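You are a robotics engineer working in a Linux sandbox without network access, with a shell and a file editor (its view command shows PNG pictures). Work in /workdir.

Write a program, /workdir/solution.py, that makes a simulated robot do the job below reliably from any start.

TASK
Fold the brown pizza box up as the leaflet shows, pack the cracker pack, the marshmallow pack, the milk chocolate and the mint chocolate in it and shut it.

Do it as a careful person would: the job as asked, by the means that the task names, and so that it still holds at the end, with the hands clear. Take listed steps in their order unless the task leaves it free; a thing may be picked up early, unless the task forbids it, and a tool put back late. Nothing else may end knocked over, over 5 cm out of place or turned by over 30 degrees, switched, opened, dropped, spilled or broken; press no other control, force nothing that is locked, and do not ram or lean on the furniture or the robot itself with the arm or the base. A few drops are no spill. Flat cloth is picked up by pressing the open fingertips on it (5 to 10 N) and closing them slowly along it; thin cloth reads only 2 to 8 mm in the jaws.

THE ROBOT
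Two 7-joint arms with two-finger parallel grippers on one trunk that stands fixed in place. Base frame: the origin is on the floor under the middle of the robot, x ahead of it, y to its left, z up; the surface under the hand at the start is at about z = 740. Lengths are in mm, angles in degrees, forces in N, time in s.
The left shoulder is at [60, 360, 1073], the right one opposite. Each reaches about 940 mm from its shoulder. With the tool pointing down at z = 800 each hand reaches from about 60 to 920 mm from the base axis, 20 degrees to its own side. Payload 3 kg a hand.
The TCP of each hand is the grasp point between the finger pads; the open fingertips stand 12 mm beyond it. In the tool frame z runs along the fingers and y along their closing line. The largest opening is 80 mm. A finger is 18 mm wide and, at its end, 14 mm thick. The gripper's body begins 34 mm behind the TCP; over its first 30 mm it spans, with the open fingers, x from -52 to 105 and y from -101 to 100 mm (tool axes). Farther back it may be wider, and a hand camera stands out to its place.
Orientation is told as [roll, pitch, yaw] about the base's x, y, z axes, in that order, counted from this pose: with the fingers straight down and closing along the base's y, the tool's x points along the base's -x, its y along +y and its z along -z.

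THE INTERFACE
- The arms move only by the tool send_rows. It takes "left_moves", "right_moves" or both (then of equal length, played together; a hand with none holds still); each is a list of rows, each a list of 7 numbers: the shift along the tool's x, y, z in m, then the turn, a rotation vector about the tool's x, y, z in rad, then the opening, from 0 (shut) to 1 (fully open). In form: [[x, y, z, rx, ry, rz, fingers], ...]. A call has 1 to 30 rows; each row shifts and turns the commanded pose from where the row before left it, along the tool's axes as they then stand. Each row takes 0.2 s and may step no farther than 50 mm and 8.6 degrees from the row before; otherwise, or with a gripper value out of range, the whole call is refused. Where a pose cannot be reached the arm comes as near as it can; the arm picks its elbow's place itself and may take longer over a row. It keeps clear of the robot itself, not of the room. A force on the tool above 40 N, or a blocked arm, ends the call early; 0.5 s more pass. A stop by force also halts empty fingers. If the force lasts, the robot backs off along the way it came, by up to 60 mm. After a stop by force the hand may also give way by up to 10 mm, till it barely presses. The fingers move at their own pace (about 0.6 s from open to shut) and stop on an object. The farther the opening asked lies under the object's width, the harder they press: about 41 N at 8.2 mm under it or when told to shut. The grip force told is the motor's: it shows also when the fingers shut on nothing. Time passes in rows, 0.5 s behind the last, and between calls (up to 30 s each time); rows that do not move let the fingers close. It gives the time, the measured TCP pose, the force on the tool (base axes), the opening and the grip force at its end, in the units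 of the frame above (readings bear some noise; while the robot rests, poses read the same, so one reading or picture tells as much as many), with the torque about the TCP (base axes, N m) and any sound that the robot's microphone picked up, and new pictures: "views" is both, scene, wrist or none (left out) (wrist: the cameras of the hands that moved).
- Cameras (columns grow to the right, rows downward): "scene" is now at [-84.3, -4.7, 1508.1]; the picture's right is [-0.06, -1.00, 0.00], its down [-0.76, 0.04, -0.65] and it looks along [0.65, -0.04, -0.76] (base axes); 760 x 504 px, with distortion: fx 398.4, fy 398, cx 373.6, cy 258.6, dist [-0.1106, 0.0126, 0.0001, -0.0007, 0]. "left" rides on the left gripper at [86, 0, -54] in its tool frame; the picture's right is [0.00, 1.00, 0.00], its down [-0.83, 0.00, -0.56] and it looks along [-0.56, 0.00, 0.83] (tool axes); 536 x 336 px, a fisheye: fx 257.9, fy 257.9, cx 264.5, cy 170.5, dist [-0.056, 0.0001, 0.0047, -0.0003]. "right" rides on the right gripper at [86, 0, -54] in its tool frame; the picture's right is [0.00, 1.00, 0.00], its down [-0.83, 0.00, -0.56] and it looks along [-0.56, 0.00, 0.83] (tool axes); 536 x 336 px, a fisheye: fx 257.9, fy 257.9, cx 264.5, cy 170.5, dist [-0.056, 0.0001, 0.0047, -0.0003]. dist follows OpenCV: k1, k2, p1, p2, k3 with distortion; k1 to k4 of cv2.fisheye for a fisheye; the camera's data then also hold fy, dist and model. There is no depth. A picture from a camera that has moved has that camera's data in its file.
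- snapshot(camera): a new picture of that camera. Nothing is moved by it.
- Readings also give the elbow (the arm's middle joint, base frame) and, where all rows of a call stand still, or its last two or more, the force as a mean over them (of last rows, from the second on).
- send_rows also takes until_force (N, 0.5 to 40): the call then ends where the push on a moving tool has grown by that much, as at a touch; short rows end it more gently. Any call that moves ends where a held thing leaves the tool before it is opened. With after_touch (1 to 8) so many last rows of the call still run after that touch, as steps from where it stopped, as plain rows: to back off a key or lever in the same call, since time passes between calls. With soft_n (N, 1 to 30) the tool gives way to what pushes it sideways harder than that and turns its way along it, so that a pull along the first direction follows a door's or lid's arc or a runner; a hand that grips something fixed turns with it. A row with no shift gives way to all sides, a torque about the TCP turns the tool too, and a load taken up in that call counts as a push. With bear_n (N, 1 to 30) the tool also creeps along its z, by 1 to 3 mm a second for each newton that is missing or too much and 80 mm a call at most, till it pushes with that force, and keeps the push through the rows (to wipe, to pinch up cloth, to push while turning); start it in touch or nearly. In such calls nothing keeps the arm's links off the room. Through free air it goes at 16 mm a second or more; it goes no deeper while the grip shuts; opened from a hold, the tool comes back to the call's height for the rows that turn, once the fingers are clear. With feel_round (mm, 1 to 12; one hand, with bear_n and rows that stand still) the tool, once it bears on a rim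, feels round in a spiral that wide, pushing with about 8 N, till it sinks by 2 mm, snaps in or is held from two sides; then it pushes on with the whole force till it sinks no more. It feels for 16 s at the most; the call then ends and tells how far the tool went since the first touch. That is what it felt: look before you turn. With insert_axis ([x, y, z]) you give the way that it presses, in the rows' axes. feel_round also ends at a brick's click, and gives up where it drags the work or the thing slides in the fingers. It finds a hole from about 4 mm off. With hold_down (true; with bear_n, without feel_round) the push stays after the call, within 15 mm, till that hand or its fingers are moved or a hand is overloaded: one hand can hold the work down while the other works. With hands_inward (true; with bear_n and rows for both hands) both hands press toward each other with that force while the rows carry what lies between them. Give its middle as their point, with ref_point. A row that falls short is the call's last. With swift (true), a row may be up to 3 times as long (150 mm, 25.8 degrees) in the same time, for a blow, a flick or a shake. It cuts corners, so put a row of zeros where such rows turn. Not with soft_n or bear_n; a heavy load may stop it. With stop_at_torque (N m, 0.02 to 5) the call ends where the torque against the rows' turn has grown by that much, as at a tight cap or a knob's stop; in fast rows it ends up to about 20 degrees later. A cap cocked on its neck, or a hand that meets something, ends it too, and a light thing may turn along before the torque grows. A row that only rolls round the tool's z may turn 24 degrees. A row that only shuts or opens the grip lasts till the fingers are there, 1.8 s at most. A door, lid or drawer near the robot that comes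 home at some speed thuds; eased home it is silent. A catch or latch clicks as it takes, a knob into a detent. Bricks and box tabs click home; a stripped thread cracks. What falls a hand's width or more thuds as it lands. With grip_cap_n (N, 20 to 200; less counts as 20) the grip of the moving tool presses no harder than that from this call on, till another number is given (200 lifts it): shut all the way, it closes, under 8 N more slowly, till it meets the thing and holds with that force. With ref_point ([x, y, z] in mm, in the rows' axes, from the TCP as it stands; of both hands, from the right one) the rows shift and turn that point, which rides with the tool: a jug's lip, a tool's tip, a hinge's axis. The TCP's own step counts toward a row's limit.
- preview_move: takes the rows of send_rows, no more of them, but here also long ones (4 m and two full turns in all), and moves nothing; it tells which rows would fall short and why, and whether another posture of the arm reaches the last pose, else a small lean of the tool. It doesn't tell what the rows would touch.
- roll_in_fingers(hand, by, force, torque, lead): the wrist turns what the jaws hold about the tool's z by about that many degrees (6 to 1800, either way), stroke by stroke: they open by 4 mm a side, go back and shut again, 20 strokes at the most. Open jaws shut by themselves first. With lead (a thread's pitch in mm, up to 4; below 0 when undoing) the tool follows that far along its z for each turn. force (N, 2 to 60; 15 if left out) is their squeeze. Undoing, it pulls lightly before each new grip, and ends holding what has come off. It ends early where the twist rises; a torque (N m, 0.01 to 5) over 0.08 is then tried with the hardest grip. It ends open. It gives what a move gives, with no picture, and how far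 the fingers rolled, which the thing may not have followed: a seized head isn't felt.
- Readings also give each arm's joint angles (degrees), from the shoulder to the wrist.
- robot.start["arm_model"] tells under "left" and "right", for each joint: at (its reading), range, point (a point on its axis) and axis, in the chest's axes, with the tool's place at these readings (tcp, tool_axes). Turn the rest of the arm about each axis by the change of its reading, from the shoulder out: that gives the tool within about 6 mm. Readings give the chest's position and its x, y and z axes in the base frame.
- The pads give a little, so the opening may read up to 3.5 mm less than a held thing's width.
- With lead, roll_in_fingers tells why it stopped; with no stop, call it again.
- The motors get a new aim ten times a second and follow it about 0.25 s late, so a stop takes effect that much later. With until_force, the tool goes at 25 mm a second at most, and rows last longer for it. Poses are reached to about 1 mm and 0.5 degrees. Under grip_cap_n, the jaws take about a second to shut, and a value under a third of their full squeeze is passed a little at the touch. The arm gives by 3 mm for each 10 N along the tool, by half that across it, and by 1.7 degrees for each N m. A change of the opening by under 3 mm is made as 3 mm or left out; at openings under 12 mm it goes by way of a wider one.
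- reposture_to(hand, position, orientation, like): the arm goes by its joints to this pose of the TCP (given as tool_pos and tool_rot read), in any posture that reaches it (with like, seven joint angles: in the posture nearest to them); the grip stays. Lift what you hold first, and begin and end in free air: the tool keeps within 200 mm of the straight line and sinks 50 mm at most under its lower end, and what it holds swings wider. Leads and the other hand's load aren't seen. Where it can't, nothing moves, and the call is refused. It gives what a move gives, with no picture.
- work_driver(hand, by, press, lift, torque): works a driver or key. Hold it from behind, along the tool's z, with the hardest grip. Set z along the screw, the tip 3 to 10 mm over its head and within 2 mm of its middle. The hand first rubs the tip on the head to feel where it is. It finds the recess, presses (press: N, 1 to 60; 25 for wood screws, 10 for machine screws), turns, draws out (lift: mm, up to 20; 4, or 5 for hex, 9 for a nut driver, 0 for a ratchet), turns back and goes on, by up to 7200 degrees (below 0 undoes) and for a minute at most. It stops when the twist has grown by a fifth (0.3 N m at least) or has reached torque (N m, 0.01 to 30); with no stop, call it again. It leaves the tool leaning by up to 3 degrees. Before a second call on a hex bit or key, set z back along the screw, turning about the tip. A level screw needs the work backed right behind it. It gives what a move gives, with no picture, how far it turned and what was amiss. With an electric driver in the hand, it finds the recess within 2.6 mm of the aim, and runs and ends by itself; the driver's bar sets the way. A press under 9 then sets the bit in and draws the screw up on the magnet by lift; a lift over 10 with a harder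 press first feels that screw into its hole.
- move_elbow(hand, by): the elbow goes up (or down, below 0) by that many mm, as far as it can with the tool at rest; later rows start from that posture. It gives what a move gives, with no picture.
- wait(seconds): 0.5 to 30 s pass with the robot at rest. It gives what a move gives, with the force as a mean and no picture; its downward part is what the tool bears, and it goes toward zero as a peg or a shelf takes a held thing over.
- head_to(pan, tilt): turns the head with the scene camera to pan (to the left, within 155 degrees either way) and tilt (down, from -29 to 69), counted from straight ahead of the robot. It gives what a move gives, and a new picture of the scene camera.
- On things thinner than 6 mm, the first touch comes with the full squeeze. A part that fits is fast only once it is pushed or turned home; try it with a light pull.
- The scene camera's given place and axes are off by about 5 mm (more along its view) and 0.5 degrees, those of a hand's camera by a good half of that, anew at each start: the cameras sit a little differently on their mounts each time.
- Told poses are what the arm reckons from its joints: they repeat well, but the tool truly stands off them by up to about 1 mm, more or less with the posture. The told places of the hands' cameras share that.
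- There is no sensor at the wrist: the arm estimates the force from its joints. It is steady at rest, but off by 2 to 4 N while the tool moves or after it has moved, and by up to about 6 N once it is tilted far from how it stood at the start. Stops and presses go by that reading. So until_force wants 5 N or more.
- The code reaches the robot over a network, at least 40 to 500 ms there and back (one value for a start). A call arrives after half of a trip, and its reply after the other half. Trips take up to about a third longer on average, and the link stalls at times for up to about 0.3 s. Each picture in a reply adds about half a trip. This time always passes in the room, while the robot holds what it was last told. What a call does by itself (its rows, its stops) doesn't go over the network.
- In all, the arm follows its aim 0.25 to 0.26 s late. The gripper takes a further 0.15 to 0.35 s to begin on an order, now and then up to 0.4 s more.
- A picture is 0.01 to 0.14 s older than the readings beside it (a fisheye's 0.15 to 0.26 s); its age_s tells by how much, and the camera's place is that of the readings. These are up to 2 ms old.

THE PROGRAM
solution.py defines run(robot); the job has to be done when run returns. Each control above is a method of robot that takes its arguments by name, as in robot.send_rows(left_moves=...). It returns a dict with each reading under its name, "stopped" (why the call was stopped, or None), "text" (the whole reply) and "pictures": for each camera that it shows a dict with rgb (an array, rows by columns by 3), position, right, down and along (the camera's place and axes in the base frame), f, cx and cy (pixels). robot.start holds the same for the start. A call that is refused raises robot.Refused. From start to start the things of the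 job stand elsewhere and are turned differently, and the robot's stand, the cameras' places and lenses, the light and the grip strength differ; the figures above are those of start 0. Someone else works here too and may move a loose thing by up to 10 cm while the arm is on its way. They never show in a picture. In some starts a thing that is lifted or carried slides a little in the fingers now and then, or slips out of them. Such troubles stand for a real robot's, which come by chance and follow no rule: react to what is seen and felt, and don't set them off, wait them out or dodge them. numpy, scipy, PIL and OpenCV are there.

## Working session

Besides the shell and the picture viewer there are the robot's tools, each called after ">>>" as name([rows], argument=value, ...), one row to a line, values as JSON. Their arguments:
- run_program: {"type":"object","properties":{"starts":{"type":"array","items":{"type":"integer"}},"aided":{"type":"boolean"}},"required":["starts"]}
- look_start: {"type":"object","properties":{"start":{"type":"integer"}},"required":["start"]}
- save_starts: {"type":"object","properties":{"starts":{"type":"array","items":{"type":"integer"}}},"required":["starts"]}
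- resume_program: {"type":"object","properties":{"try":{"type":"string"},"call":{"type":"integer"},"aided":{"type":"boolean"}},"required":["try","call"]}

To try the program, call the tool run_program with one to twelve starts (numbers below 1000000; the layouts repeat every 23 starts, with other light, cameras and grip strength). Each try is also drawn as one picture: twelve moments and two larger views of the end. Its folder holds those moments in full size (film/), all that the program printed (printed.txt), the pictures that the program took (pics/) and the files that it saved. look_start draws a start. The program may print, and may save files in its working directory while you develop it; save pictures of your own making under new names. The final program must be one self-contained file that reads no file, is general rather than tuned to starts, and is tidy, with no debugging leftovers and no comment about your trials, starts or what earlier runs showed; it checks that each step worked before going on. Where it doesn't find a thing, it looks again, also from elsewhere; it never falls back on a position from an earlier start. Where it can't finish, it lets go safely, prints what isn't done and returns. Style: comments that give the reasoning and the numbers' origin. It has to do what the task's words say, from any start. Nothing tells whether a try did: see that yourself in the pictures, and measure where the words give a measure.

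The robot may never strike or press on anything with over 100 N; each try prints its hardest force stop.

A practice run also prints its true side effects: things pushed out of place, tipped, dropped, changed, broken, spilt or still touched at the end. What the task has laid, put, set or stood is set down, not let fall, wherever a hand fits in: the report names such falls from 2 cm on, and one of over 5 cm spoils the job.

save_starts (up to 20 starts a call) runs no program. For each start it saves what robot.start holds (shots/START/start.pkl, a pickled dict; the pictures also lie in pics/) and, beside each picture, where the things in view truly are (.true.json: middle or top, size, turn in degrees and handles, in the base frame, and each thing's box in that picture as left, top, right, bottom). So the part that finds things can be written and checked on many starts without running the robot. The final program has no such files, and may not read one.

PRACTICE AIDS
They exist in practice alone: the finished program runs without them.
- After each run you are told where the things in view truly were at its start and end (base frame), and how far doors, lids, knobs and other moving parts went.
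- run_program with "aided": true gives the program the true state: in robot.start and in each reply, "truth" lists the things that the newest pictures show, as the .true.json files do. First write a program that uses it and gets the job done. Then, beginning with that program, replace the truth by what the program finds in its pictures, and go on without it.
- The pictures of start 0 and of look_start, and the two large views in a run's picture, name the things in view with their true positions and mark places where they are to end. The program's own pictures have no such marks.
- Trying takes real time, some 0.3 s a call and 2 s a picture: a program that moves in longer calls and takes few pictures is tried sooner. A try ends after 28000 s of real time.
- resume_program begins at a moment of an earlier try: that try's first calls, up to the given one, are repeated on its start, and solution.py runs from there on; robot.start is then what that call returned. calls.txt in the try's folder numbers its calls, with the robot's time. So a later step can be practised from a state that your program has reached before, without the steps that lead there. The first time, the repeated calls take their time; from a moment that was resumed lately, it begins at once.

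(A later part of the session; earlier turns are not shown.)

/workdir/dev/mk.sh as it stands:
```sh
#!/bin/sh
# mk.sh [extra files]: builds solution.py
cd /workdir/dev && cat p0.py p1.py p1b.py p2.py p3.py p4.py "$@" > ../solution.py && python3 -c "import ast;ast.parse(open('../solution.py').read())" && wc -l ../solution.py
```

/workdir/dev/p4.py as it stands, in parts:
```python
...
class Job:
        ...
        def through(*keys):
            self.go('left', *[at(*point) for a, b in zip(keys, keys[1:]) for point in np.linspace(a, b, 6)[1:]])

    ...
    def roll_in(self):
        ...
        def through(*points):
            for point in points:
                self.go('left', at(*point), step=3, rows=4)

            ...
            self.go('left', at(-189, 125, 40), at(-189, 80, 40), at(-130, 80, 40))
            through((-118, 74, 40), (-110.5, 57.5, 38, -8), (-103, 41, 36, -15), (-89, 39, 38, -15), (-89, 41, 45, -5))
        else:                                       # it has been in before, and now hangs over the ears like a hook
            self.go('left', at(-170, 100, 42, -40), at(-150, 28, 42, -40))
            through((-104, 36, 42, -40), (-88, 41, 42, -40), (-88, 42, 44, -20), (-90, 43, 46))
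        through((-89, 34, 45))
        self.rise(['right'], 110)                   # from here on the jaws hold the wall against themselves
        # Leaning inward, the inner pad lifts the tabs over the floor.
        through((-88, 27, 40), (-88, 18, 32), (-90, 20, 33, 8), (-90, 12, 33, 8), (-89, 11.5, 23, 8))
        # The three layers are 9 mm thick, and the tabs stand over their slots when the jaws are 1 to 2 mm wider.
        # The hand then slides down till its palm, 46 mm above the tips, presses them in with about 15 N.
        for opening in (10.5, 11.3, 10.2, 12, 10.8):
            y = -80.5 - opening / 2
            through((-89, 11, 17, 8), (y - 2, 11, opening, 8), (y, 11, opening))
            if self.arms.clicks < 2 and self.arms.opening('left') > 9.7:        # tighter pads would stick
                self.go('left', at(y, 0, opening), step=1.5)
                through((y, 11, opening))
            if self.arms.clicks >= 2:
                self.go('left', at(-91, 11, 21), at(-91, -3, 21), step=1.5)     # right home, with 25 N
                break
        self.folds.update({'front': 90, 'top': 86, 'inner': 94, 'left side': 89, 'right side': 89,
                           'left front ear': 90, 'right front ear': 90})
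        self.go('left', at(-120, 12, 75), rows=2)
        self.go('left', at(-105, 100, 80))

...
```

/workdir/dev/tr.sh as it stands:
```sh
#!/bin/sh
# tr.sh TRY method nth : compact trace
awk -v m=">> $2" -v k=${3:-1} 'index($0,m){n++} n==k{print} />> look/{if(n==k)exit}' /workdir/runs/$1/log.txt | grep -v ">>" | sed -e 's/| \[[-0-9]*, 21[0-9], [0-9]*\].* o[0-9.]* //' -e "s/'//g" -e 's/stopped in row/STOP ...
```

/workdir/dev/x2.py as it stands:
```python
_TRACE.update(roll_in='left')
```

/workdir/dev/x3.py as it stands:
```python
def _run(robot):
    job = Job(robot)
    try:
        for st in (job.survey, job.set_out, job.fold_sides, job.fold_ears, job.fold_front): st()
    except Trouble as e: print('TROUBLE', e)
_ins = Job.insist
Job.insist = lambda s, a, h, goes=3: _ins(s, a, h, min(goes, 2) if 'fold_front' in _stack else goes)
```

>>> run_program(starts=[1,14,21,11], aided=true)

```text
start 1: the program ran to its end; ended at 875 s after 416 calls; force stops 0; side effects: none; picture: runs/055_start1/film.png
truly, at the start (base frame, mm): brown pizza box middle [545.0, -161.0, 741.0], turned -136.0 degrees; cracker pack middle [886.0, -49.0, 751.0], turned 129.0 degrees; brown pizza box inside top [546.0, -162.0, 743.0], turned -136.0 degrees; marshmallow pack middle [721.0, -16.0, 752.0], turned -139.0 degrees; milk chocolate middle [793.0, -81.0, 748.0], turned -165.0 degrees; mint chocolate middle [739.0, 145.0, 748.0], turned 33.0 degrees; brown pizza box right back ear middle [546.0, -310.0, 741.0], turned to 0.0 degrees (shut 90.0, open 0.0); brown pizza box right lid wing middle [628.0, -379.0, 741.0], turned to 0.0 degrees (shut 90.0, open 0.0); brown pizza box back wall middle [620.0, -239.0, 741.0], turned to -0.0 degrees (shut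 90.0, open 0.0); brown pizza box lid middle [692.0, -312.0, 741.0], turned to 0.0 degrees (shut 90.0, open 0.0); brown pizza box right side middle [471.0, -233.0, 741.0], turned to 0.0 degrees (shut 90.0, open 0.0); brown pizza box lid flap middle [761.0, -383.0, 741.0], turned to 0.0 degrees (shut 90.0, open 0.0); brown pizza box left back ear middle [693.0, -166.0, 741.0], turned to 0.0 degrees (shut 90.0, open 0.0); brown pizza box left lid wing middle [761.0, -249.0, 741.0], turned to 0.0 degrees (shut 90.0, open 0.0); brown pizza box left side middle [618.0, -89.0, 741.0], turned to 0.0 degrees (shut 90.0, open 0.0); brown pizza box right front ear middle [394.0, -154.0, 741.0], turned to -0.0 degrees (shut 90.0, open 0.0)
truly, at the end (base frame, mm): brown pizza box inside top [484.0, -176.0, 743.0], turned -89.0 degrees; brown pizza box right lid wing middle [487.0, -250.0, 770.0], turned to 90.4 degrees (shut 90.0, open 0.0); brown pizza box right side middle [483.0, -255.0, 766.0], turned to 89.4 degrees (shut 90.0, open 0.0); brown pizza box lid middle [489.0, -176.0, 788.0], turned to 93.5 degrees (shut 90.0, open 0.0); brown pizza box wall top middle [401.0, -177.0, 790.0], turned to 87.0 degrees (shut 90.0, open 0.0); brown pizza box lid flap middle [409.0, -177.0, 767.0], turned to 86.2 degrees (shut 90.0, open 0.0); brown pizza box inner wall middle [405.0, -177.0, 766.0], turned to 92.1 degrees (shut 90.0, open 0.0); brown pizza box front wall middle [398.0, -177.0, 766.0], turned to 89.4 degrees (shut 90.0, open 0.0); brown pizza box back wall middle [567.0, -175.0, 766.0], turned to 87.4 degrees (shut 90.0, open 0.0); brown pizza box left lid wing middle [485.0, -101.0, 770.0], turned to 88.5 degrees (shut 90.0, open 0.0); brown pizza box left side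 middle [481.0, -97.0, 766.0], turned to 89.4 degrees (shut 90.0, open 0.0)
truly, parts that move: brown pizza box right back ear turns from 90 (shut) to 0 (open) degrees: 0 at the start, -11 to 147.9 on the way, 89.5 at the end; brown pizza box right lid wing turns from 90 (shut) to 0 (open) degrees: 0 at the start, 0 to 157.7 on the way, 90.4 at the end; brown pizza box back wall turns from 90 (shut) to 0 (open) degrees: -0 at the start, -1.2 to 90.5 on the way, 87.4 at the end; brown pizza box lid turns from 90 (shut) to 0 (open) degrees: 0 at the start, -1.2 to 93.5 on the way, 93.5 at the end; brown pizza box right side turns from 90 (shut) to 0 (open) degrees: 0 at the start, 0 to 141.4 on the way, 89.4 at the end; brown pizza box lid flap turns from 90 (shut) to 0 (open) degrees: 0 at the start, 0 to 97.7 on the way, 86.2 at the end; brown pizza box left back ear turns from 90 (shut) to 0 (open) degrees: 0 at the start, -7.2 to 148 on the way, 89.5 at the end; brown pizza box left lid wing turns from 90 (shut) to 0 (open) degrees: 0 at the start, 0 to 153.9 on the way, 88.5 at the end
survey 13 t22; 53 ['lay_aside'] stopped in row 4 (left hand): the held thing left the tool; 
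The cracker pack slipped out.
set_out 95 t192; fold_sides 126 t277; fold_ears 160 t353; 209 ['roll_in'] stopped in row 4 (left hand): the held thing left the tool; 
fold_front 233 t477; fold_wings 269 t557; fold_flap 306 t634; pack 373 t774; shut 412 t862; The box is folded, packed and shut.
let_go 414 t867;

start 14: the program ran to its end; ended at 803 s after 425 calls; force stops 0; side effects: none; picture: runs/055_start14/film.png
truly, at the start (base frame, mm): brown pizza box middle [569.0, -70.0, 741.0], turned -130.0 degrees; cracker pack middle [890.0, -42.0, 751.0], turned -56.0 degrees; brown pizza box inside top [571.0, -71.0, 743.0], turned -130.0 degrees; marshmallow pack middle [777.0, 57.0, 752.0], turned 53.0 degrees; milk chocolate middle [828.0, 152.0, 748.0], turned 162.0 degrees; mint chocolate middle [763.0, 221.0, 748.0], turned -29.0 degrees; brown pizza box right side middle [503.0, -149.0, 741.0], turned to 0.0 degrees (shut 90.0, open 0.0); brown pizza box right back ear middle [585.0, -218.0, 741.0], turned to 0.0 degrees (shut 90.0, open 0.0); brown pizza box back wall middle [652.0, -140.0, 741.0], turned to -0.0 degrees (shut 90.0, open 0.0); brown pizza box left front ear middle [552.0, 79.0, 741.0], turned to -0.0 degrees (shut 90.0, open 0.0); brown pizza box right front ear middle [419.0, -77.0, 741.0], turned to -0.0 degrees (shut 90.0, open 0.0); brown pizza box right lid wing middle [672.0, -280.0, 741.0], turned to 0.0 degrees (shut 90.0, open 0.0); brown pizza box front wall middle [487.0, 0.0, 741.0], turned to -0.0 degrees (shut 90.0, open 0.0); brown pizza box lid middle [730.0, -207.0, 741.0], turned to 0.0 degrees (shut 90.0, open 0.0); brown pizza box left side middle [636.0, 8.0, 741.0], turned to 0.0 degrees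 (shut 90.0, open 0.0); brown pizza box wall top middle [466.0, 18.0, 741.0], turned to -0.0 degrees (shut 90.0, open 0.0)
truly, at the end (base frame, mm): brown pizza box inside top [480.0, -108.0, 743.0], turned -89.0 degrees; brown pizza box right side middle [480.0, -187.0, 766.0], turned to 89.4 degrees (shut 90.0, open 0.0); brown pizza box right lid wing middle [484.0, -183.0, 769.0], turned to 88.5 degrees (shut 90.0, open 0.0); brown pizza box lid middle [485.0, -108.0, 788.0], turned to 93.9 degrees (shut 90.0, open 0.0); brown pizza box wall top middle [397.0, -109.0, 790.0], turned to 87.0 degrees (shut 90.0, open 0.0); brown pizza box lid flap middle [406.0, -109.0, 766.0], turned to 85.7 degrees (shut 90.0, open 0.0); brown pizza box inner wall middle [401.0, -109.0, 766.0], turned to 92.1 degrees (shut 90.0, open 0.0); brown pizza box front wall middle [394.0, -109.0, 766.0], turned to 89.4 degrees (shut 90.0, open 0.0); brown pizza box back wall middle [563.0, -106.0, 766.0], turned to 87.5 degrees (shut 90.0, open 0.0)
truly, parts that move: brown pizza box right side turns from 90 (shut) to 0 (open) degrees: 0 at the start, 0 to 139.8 on the way, 89.4 at the end; brown pizza box right back ear turns from 90 (shut) to 0 (open) degrees: 0 at the start, -7.7 to 148 on the way, 89.5 at the end; brown pizza box back wall turns from 90 (shut) to 0 (open) degrees: -0 at the start, -1.1 to 90.5 on the way, 87.5 at the end; brown pizza box left front ear turns from 90 (shut) to 0 (open) degrees: -0 at the start, -6.8 to 148.2 on the way, 89.6 at the end; brown pizza box right front ear turns from 90 (shut) to 0 (open) degrees: -0 at the start, -7.5 to 148.2 on the way, 89.6 at the end; brown pizza box right lid wing turns from 90 (shut) to 0 (open) degrees: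 0 at the start, 0 to 154.7 on the way, 88.5 at the end; brown pizza box front wall turns from 90 (shut) to 0 (open) degrees: -0 at the start, -0 to 91.1 on the way, 89.4 at the end; brown pizza box lid turns from 90 (shut) to 0 (open) degrees: 0 at the start, -1.2 to 93.9 on the way, 93.9 at the end
survey 13 t21; set_out 100 t169; fold_sides 132 t250; fold_ears 166 t321; 211 ['roll_in'] stopped in row 4 (left hand): the held thing left the tool; 
215 ['roll_in'] stopped in row 4 (left hand): the held thing left the tool; 
fold_front 241 t432; fold_wings 277 t507; fold_flap 315 t579; pack 382 t706; shut 421 t791; The box is folded, packed and shut.
let_go 423 t796;

start 21: the program ran to its end; ended at 847 s after 541 calls; force stops 1, the hardest at 40 N; side effects: none; picture: runs/055_start21/film.png
truly, at the start (base frame, mm): brown pizza box middle [571.0, -134.0, 741.0], turned -151.0 degrees; cracker pack middle [923.0, -175.0, 751.0], turned 149.0 degrees; brown pizza box inside top [572.0, -135.0, 743.0], turned -151.0 degrees; marshmallow pack middle [798.0, 60.0, 752.0], turned 1.0 degrees; milk chocolate middle [748.0, -65.0, 748.0], turned -34.0 degrees; mint chocolate middle [663.0, 90.0, 748.0], turned -174.0 degrees; brown pizza box right lid wing middle [593.0, -367.0, 741.0], turned to 0.0 degrees (shut 90.0, open 0.0); brown pizza box right back ear middle [533.0, -278.0, 741.0], turned to 0.0 degrees (shut 90.0, open 0.0); brown pizza box inner wall middle [492.0, 9.0, 741.0], turned to -0.0 degrees (shut 90.0, open 0.0); brown pizza box left front ear middle [608.0, 12.0, 741.0], turned to -0.0 degrees (shut 90.0, open 0.0); brown pizza box wall top middle [505.0, -15.0, 741.0], turned to -0.0 degrees (shut 90.0, open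 0.0); brown pizza box lid middle [673.0, -319.0, 741.0], turned to 0.0 degrees (shut 90.0, open 0.0); brown pizza box back wall middle [623.0, -229.0, 741.0], turned to -0.0 degrees (shut 90.0, open 0.0); brown pizza box front wall middle [519.0, -39.0, 741.0], turned to -0.0 degrees (shut 90.0, open 0.0); brown pizza box right side middle [480.0, -184.0, 741.0], turned to -0.0 degrees (shut 90.0, open 0.0); brown pizza box lid flap middle [720.0, -405.0, 741.0], turned to 0.0 degrees (shut 90.0, open 0.0)
truly, at the end (base frame, mm): brown pizza box inside top [512.0, -145.0, 743.0], turned -89.0 degrees; brown pizza box right side middle [512.0, -225.0, 766.0], turned to 89.4 degrees (shut 90.0, open 0.0); brown pizza box right lid wing middle [516.0, -220.0, 769.0], turned to 88.5 degrees (shut 90.0, open 0.0); brown pizza box wall top middle [429.0, -147.0, 790.0], turned to 86.4 degrees (shut 90.0, open 0.0); brown pizza box lid middle [518.0, -145.0, 788.0], turned to 93.9 degrees (shut 90.0, open 0.0); brown pizza box lid flap middle [438.0, -147.0, 766.0], turned to 85.8 degrees (shut 90.0, open 0.0); brown pizza box inner wall middle [433.0, -147.0, 766.0], turned to 92.7 degrees (shut 90.0, open 0.0); brown pizza box front wall middle [426.0, -147.0, 766.0], turned to 89.4 degrees (shut 90.0, open 0.0); brown pizza box back wall middle [596.0, -144.0, 766.0], turned to 87.4 degrees (shut 90.0, open 0.0); brown pizza box left lid wing middle [513.0, -70.0, 769.0], turned to 88.2 degrees (shut 90.0, open 0.0); brown pizza box left side middle [509.0, -66.0, 766.0], turned to 89.4 degrees (shut 90.0, open 0.0)
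truly, parts that move: brown pizza box right lid wing turns from 90 (shut) to 0 (open) degrees: 0 at the start, 0 to 155 on the way, 88.5 at the end; brown pizza box right back ear turns from 90 (shut) to 0 (open) degrees: 0 at the start, -9.6 to 148.2 on the way, 89.5 at the end; brown pizza box inner wall turns from 90 (shut) to 0 (open) degrees: -0 at the start, -0 to 109 on the way, 92.7 at the end; brown pizza box left front ear turns from 90 (shut) to 0 (open) degrees: -0 at the start, -7 to 148.2 on the way, 89.6 at the end; brown pizza box wall top turns from 90 (shut) to 0 (open) degrees: -0 at the start, -0 to 98.1 on the way, 86.4 at the end; brown pizza box lid turns from 90 (shut) to 0 (open) degrees: 0 at the start, -1 to 93.9 on the way, 93.9 at the end; brown pizza box back wall turns from 90 (shut) to 0 (open) degrees: -0 at the start, -1.1 to 90.5 on the way, 87.4 at the end; brown pizza box front wall turns from 90 (shut) to 0 (open) degrees: -0 at the start, -0 to 91.3 on the way, 89.4 at the end
survey 13 t18; 84 ['feel_table'] stopped in row 8 (right hand): the force on the tool passed 
set_out 97 t159; fold_sides 128 t235; Letting go, since the jaws do not hold the card.
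fold_ears 174 t319; 225 ['roll_in'] stopped in row 8 (left hand): the held thing left the tool; 
235 ['roll_in'] stopped in row 4 (left hand): the held thing left the tool; 
249 ['roll_in'] stopped in row 8 (left hand): the held thing left the tool; 
259 ['roll_in'] stopped in row 4 (left hand): the held thing left the tool; 
273 ['roll_in'] stopped in row 1 (left hand): the held thing left the tool; 
317 ['roll_in'] stopped in row 4 (left hand): the held thing left the tool; 
fold_front 343 t499; fold_wings 378 t567; fold_flap 414 t631; 472 ['lay_in'] stopped in row 6 (left hand): the held thing left the tool; 
The mint chocolate slipped out.
pack 495 t761; shut 534 t835; The box is folded, packed and shut.
let_go 536 t838; 538 reposture_to REFUSED it found no way there; nothing moved

start 11: the program ran to its end; ended at 800 s after 465 calls; force stops 1, the hardest at 40 N; side effects: none; picture: runs/055_start11/film.png
truly, at the start (base frame, mm): brown pizza box middle [598.0, -233.0, 741.0], turned -173.0 degrees; cracker pack middle [876.0, -17.0, 751.0], turned -52.0 degrees; brown pizza box inside top [598.0, -234.0, 743.0], turned -173.0 degrees; marshmallow pack middle [692.0, 80.0, 752.0], turned 121.0 degrees; milk chocolate middle [865.0, -150.0, 748.0], turned -175.0 degrees; mint chocolate middle [776.0, -96.0, 748.0], turned 95.0 degrees; brown pizza box right back ear middle [510.0, -353.0, 741.0], turned to 0.0 degrees (shut 90.0, open 0.0); brown pizza box back wall middle [612.0, -340.0, 741.0], turned to -0.0 degrees (shut 90.0, open 0.0); brown pizza box inner wall middle [577.0, -71.0, 741.0], turned to -0.0 degrees (shut 90.0, open 0.0); brown pizza box right side middle [496.0, -246.0, 741.0], turned to 0.0 degrees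 (shut 90.0, open 0.0); brown pizza box right lid wing middle [534.0, -457.0, 741.0], turned to 0.0 degrees (shut 90.0, open 0.0); brown pizza box left front ear middle [686.0, -110.0, 741.0], turned to -0.0 degrees (shut 90.0, open 0.0); brown pizza box lid middle [625.0, -442.0, 741.0], turned to -0.0 degrees (shut 90.0, open 0.0); brown pizza box wall top middle [580.0, -98.0, 741.0], turned to -0.0 degrees (shut 90.0, open 0.0); brown pizza box front wall middle [584.0, -125.0, 741.0], turned to -0.0 degrees (shut 90.0, open 0.0); brown pizza box left back ear middle [714.0, -326.0, 741.0], turned to 0.0 degrees (shut 90.0, open 0.0)
truly, at the end (base frame, mm): brown pizza box inside top [480.0, -169.0, 743.0], turned -89.0 degrees; brown pizza box right lid wing middle [484.0, -244.0, 769.0], turned to 88.4 degrees (shut 90.0, open 0.0); brown pizza box right side middle [480.0, -248.0, 766.0], turned to 89.5 degrees (shut 90.0, open 0.0); brown pizza box lid middle [486.0, -169.0, 787.0], turned to 94.1 degrees (shut 90.0, open 0.0); brown pizza box wall top middle [398.0, -170.0, 790.0], turned to 85.4 degrees (shut 90.0, open 0.0); brown pizza box lid flap middle [406.0, -170.0, 766.0], turned to 85.6 degrees (shut 90.0, open 0.0); brown pizza box inner wall middle [402.0, -170.0, 766.0], turned to 93.7 degrees (shut 90.0, open 0.0); brown pizza box front wall middle [394.0, -170.0, 766.0], turned to 89.4 degrees (shut 90.0, open 0.0); brown pizza box back wall middle [564.0, -168.0, 766.0], turned to 87.5 degrees (shut 90.0, open 0.0); brown pizza box left lid wing middle [482.0, -94.0, 769.0], turned to 88.2 degrees (shut 90.0, open 0.0); brown pizza box left side middle [478.0, -90.0, 766.0], turned to 89.5 degrees (shut 90.0, open 0.0)
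truly, parts that move: brown pizza box right back ear turns from 90 (shut) to 0 (open) degrees: 0 at the start, -6.3 to 147.4 on the way, 89.6 at the end; brown pizza box back wall turns from 90 (shut) to 0 (open) degrees: -0 at the start, -1.1 to 90.5 on the way, 87.5 at the end; brown pizza box inner wall turns from 90 (shut) to 0 (open) degrees: -0 at the start, -0 to 111.4 on the way, 93.7 at the end; brown pizza box right side turns from 90 (shut) to 0 (open) degrees: 0 at the start, 0 to 138.8 on the way, 89.5 at the end; brown pizza box right lid wing turns from 90 (shut) to 0 (open) degrees: 0 at the start, 0 to 155.2 on the way, 88.4 at the end; brown pizza box left front ear turns from 90 (shut) to 0 (open) degrees: -0 at the start, -6.7 to 148 on the way, 89.6 at the end; brown pizza box lid turns from 90 (shut) to 0 (open) degrees: -0 at the start, -1.1 to 94.1 on the way, 94.1 at the end; brown pizza box wall top turns from 90 (shut) to 0 (open) degrees: -0 at the start, -0 to 97.3 on the way, 85.4 at the end
survey 13 t19; set_out 114 t194; 117 ['feel_table'] stopped in row 7 (right hand): the force on the tool passed 
fold_sides 147 t272; fold_ears 181 t336; 228 ['roll_in'] stopped in row 3 (left hand): the held thing left the tool; 
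232 ['roll_in'] stopped in row 4 (left hand): the held thing left the tool; 
fold_front 250 t428; fold_wings 286 t497; fold_flap 323 t563; pack 422 t714; shut 461 t790; The box is folded, packed and shut.
let_go 463 t794;
```

View /workdir/runs/055_start21/film.png

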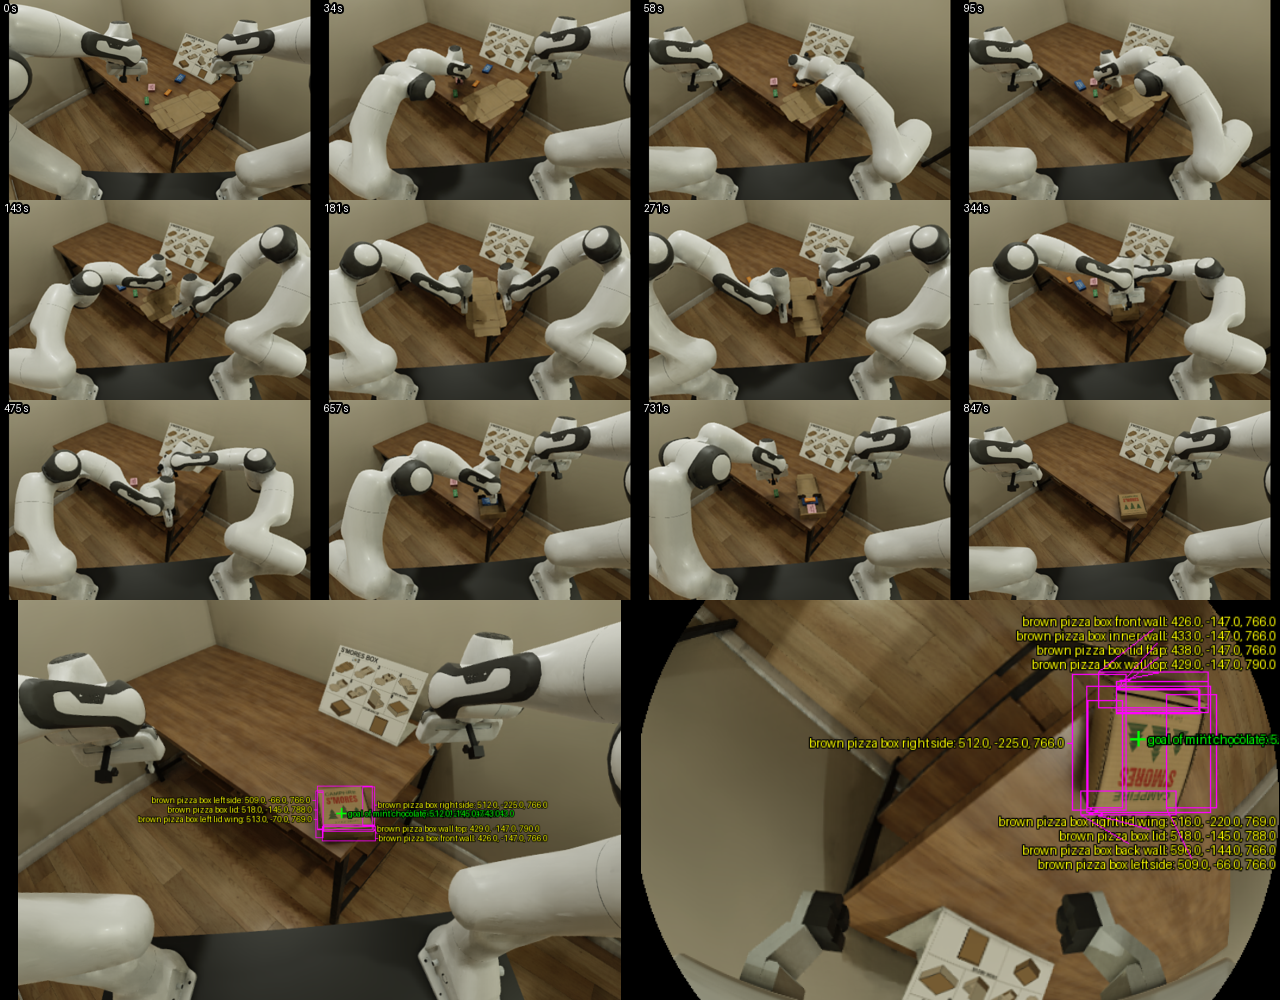

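```bash
cd /workdir; dev/tr.sh 055_start21 roll_in 1 | sed -n '12,48p'; grep -n -B8 -A3 "jaws do not hold" runs/055_start21/log.txt | cut -c1-170 | head -30
```

```text
212 t385 L4 | [0,-73,30] F[1,-1,4] o32.5   {rs:90,rfe:90,ls:90,iw:50,wt:98,fw:90,lfe:91} ([-1,-4,1],0)
214 t387 L4 | [0,-73,22] F[0,-2,5] o32.5   {rs:90,rfe:90,ls:90,iw:56,wt:98,fw:90,lfe:90} ([-2,-4,1],0)
216 t388 L4 | [0,-77,22] F[0,-1,2] o27.0   {rs:90,rfe:90,ls:90,iw:67,wt:93,fw:89,lfe:90} ([-2,-5,3],1)
218 t390 L4 | [0,-80,21] F[1,0,2] o20.8   {rs:89,rfe:90,ls:89,iw:92,wt:76,fw:90,lfe:90} ([-2,-5,3],1)
220 t392 L4 | [0,-82,22] F[1,0,2] o13.3   {rs:88,rfe:90,ls:88,iw:108,wt:70,fw:90,lfe:90} ([-2,-3,3],1)
222 t393 L4 | [0,-81,22] F[0,0,0] o11.2   {rs:88,rfe:90,ls:88,iw:108,wt:70,fw:90,lfe:90} ([-1,-2,3],1)
224 t396 L8 | [0,-81,19] F[0,0,2] o11.2 STOP 8 (left held thing left the tool; the command  {rs:88,rfe:90,ls:88,iw:108,wt:70,fw:90,lfe:90} ([-1,-2,1],0)
226 t397 L4R4 | [1,-80,19] F[-3,-3,17] o11.2   {rs:88,rfe:90,ls:88,iw:108,wt:70,fw:90,lfe:90} ([0,-1,1],0)
228 t399 L4 | [0,-80,22] F[0,-1,0] o11.2   {rs:88,rfe:90,ls:88,iw:108,wt:70,fw:90,lfe:90} ([-1,-1,3],1)
230 t400 L4 | [0,-79,22] F[1,-2,1] o17.1   {rs:88,rfe:90,ls:88,iw:108,wt:70,fw:90,lfe:90} ([-1,0,1],0)
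232 t402 L4 | [0,-81,22] F[1,-1,1] o13.3   {rs:88,rfe:90,ls:88,iw:108,wt:70,fw:90,lfe:90} ([-1,-1,2],0)
234 t404 L4 | [1,-80,23] F[1,0,0] o11.2 STOP 4 (left held thing left the tool; the command  {rs:88,rfe:90,ls:88,iw:108,wt:70,fw:90,lfe:90} ([-1,-1,1],0)
236 t405 L4R4 | [0,-81,23] F[2,0,-1] o11.2   {rs:88,rfe:90,ls:88,iw:108,wt:70,fw:90,lfe:90} ([-1,-1,1],0)
238 t407 L8 | [1,-80,19] F[-2,-3,17] o11.8   {rs:88,rfe:90,ls:88,iw:107,wt:70,fw:90,lfe:90} ([-1,-1,1],0)
240 t409 L4 | [0,-80,22] F[1,1,-1] o11.5   {rs:88,rfe:90,ls:88,iw:107,wt:70,fw:90,lfe:90} ([-2,-1,4],1)
242 t410 L4 | [0,-79,22] F[0,-1,0] o17.4   {rs:88,rfe:90,ls:88,iw:107,wt:70,fw:90,lfe:90} ([-2,-1,1],0)
244 t412 L4 | [0,-81,22] F[0,0,0] o12.4   {rs:88,rfe:90,ls:88,iw:109,wt:70,fw:90,lfe:90} ([-2,-1,2],0)
246 t414 L4 | [0,-80,22] F[0,-1,0] o10.5   {rs:88,rfe:90,ls:88,iw:109,wt:69,fw:90,lfe:90} ([-2,0,2],0)
248 t416 L8 | [0,-79,19] F[0,-1,0] o10.5 STOP 8 (left held thing left the tool; the comman  {rs:88,rfe:90,ls:88,iw:109,wt:70,fw:90,lfe:90} ([-3,0,1],0)
250 t418 L4R4 | [0,-79,19] F[-6,-2,16] o10.8   {rs:88,rfe:90,ls:88,iw:109,wt:70,fw:90,lfe:90} ([-2,0,2],0)
252 t419 L4 | [0,-81,22] F[0,-1,-2] o10.5   {rs:88,rfe:90,ls:88,iw:109,wt:70,fw:90,lfe:90} ([-2,-1,3],1)
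254 t421 L4 | [0,-79,21] F[0,0,0] o16.4   {rs:88,rfe:90,ls:88,iw:109,wt:70,fw:90,lfe:90} ([-2,-1,1],0)
256 t423 L4 | [1,-81,22] F[0,0,1] o13.0   {rs:88,rfe:90,ls:88,iw:109,wt:70,fw:90,lfe:90} ([-1,-2,2],0)
258 t424 L4 | [0,-81,22] F[0,-1,0] o11.8 STOP 4 (left held thing left the tool; the comman  {rs:88,rfe:90,ls:88,iw:107,wt:70,fw:90,lfe:90} ([-1,-1,2],0)
260 t426 L4R4 | [0,-80,23] F[0,0,1] o12.1   {rs:88,rfe:90,ls:88,iw:107,wt:70,fw:90,lfe:90} ([-1,-1,2],0)
262 t428 L8 | [1,-80,19] F[-4,-1,18] o12.4   {rs:88,rfe:90,ls:88,iw:106,wt:70,fw:90,lfe:90} ([-1,-1,2],0)
264 t429 L4 | [0,-80,22] F[1,-2,1] o12.1   {rs:88,rfe:90,ls:88,iw:106,wt:70,fw:90,lfe:90} ([-2,-2,3],1)
266 t431 L4 | [0,-79,21] F[2,-1,1] o17.1   {rs:88,rfe:90,ls:88,iw:106,wt:70,fw:90,lfe:90} ([-1,-1,1],0)
268 t432 L4 | [0,-81,22] F[1,0,2] o13.0   {rs:88,rfe:90,ls:88,iw:108,wt:70,fw:90,lfe:90} ([-1,-2,2],0)
270 t434 L4 | [0,-81,23] F[2,-1,2] o10.8   {rs:88,rfe:90,ls:88,iw:108,wt:70,fw:90,lfe:90} ([-1,-1,2],0)
272 t434 L8 | [0,-81,22] F[1,-1,3] o10.8 STOP 1 (left held thing left the tool; the comman  {rs:88,rfe:90,ls:88,iw:108,wt:70,fw:90,lfe:90} ([-1,-1,1],0)
274 t437 L9R9 | [1,-80,19] F[-3,-4,18] o11.5   {rs:88,rfe:90,ls:88,iw:107,wt:70,fw:90,lfe:90} ([-1,-1,1],0)
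276 t438 L4 | [0,-80,22] F[2,-1,0] o11.2   {rs:88,rfe:90,ls:88,iw:108,wt:70,fw:90,lfe:90} ([-2,-1,3],1)
278 t440 L2 | [0,-83,24] F[1,-1,1] o74.4   {rs:88,rfe:90,ls:88,iw:108,wt:70,fw:90,lfe:90} ([-2,-1,1],0)
280 t441 L3 | [0,-65,111] F[0,-1,-1] o79.4   {rs:88,rfe:90,ls:88,iw:108,wt:70,fw:90,lfe:90} ([-2,-1,1],0)
254-      measured right back ear 0 q 0.28
255-      -> right back ear 1
256-    >> turn_ears
257-      >> keep_place
258-146 t271 L5R5 | [-135, -75, 102] F[0, 0, 1] o33.5 | [136, 75, 102] F[-1, -1, 0] o33.5 
259-147 t274 L12R12 | [-36, -81, 93] F[1, -1, 0] o33.5 | [78, 123, 92] F[0, 0, -1] o33.5 
260-148 t276 L5R5 | [-36, -82, 43] F[1, 0, 1] o33.5 | [78, 123, 44] F[-1, 1, 1] o33.5 
261-149 t277 L2R2 | [-36, -81, 44] F[0, 0, 2] o2.5 | [78, 123, 43] F[0, 1, 1] o0.0 
262:   !! turn_ears Trouble('the jaws do not hold the card')
263-    >> let_go
264-150 t279 L3R3 | [-36, -81, 44] F[1, 0, 2] o79.7 | [78, 123, 43] F[0, 1, 1] o80.0 
265-151 t281 L5R5 | [-37, -81, 94] F[1, -1, -1] o79.7 | [79, 123, 93] F[-2, 0, -1] o80.0 
```

```bash
cd /workdir && grep -E "box \[|measured|->|!!|>> (roll|lift|crease|hold)" runs/055_start21/log.txt | sed -e 's/ est .*//' | awk '/fold_front/{f=1} f' | head -14 | cut -c1-250; python3 - <<'EOF'
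s=open('dev/p4.py').read()
old=s[s.index("        through((-88, 27, 40), (-88, 18, 32)"):s.index("        self.folds.update({'front': 90, 'top': 86")]
new='''        through((-88, 27, 40), (-88, 18, 32), (-90, 20, 33, 8), (-90, 12, 33, 8), (-89, 11.5, 23, 8), (-89, 11, 17, 8))
        # The hand slides down till its palm, 46 mm above the tips, bears on the wall with about 12 N.  As the jaws
        # shut on the three layers, 9 mm thick, the tabs pass over their slots and drop in.  Should they skip
        # the slots, the jaws stop just there.
        for opening in (0, 9.7, 0, 9.3, 10.2):
            y = -80.5 - opening / 2
            through((-87.5, 11, 14), (-87.5, 2.5, 14) if opening == 0 else (y, 11, opening), (y, 2.5, opening))
            through((-89, 2.5, 17))
            if self.arms.clicks >= 2:
                through((-91, -3, 21))              # right home, with 25 N
                break
'''
s=s.replace(old,new)
open('dev/p4.py','w').write(s)
EOF
dev/mk.sh hook.py x2.py x3.py
```

```text
287 t446 ['fold_front'] box [499, -95, -87] err [-0.8, -0.2, -0.9] share [0.61] true {'right back ear': 84, 'right side': 88, 'left back ear': 86, 'right front ear': 90, 'left side': 88, 'inner wall': 108, 'wall top': 70, 'front wall': 90, 'left fron
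      measured front 42 q 0.26
      -> front 42
    >> hold_down
    >> roll_in
343 t499 ['fold_front'] box [500, -95, -86] err [-0.1, -1.3, -0.6] share [0.72] true {'right back ear': 83, 'right side': 89, 'left back ear': 86, 'right front ear': 90, 'left side': 89, 'inner wall': 91, 'wall top': 88, 'front wall': 89, 'left front
378 t567 ['fold_wings'] box [499, -98, -85] err [0.2, -1.6, -1.0] share [0.64] true {'right back ear': 83, 'right side': 89, 'left back ear': 86, 'right front ear': 90, 'left side': 89, 'inner wall': 91, 'wall top': 88, 'front wall': 89, 'left front 
      measured left wing 87 q 0.6
      -> left wing 87
      measured right wing 87 q 0.53
      -> right wing 88
      MOVED brown pizza box [500, -97, 742] [451, -120, 742] since 382 tilt 0
      MOVED brown pizza box [452, -120, 742] [514, -144, 742] since 406 tilt 0
414 t631 ['fold_flap'] box [515, -143, -89] err [0.6, -1.4, -1.0] share [0.61] true {'right back ear': 83, 'right side': 89, 'left back ear': 86, 'right front ear': 90, 'left side': 89, 'inner wall': 92, 'wall top': 87, 'front wall': 89, 'left front 
1808 ../solution.py
```

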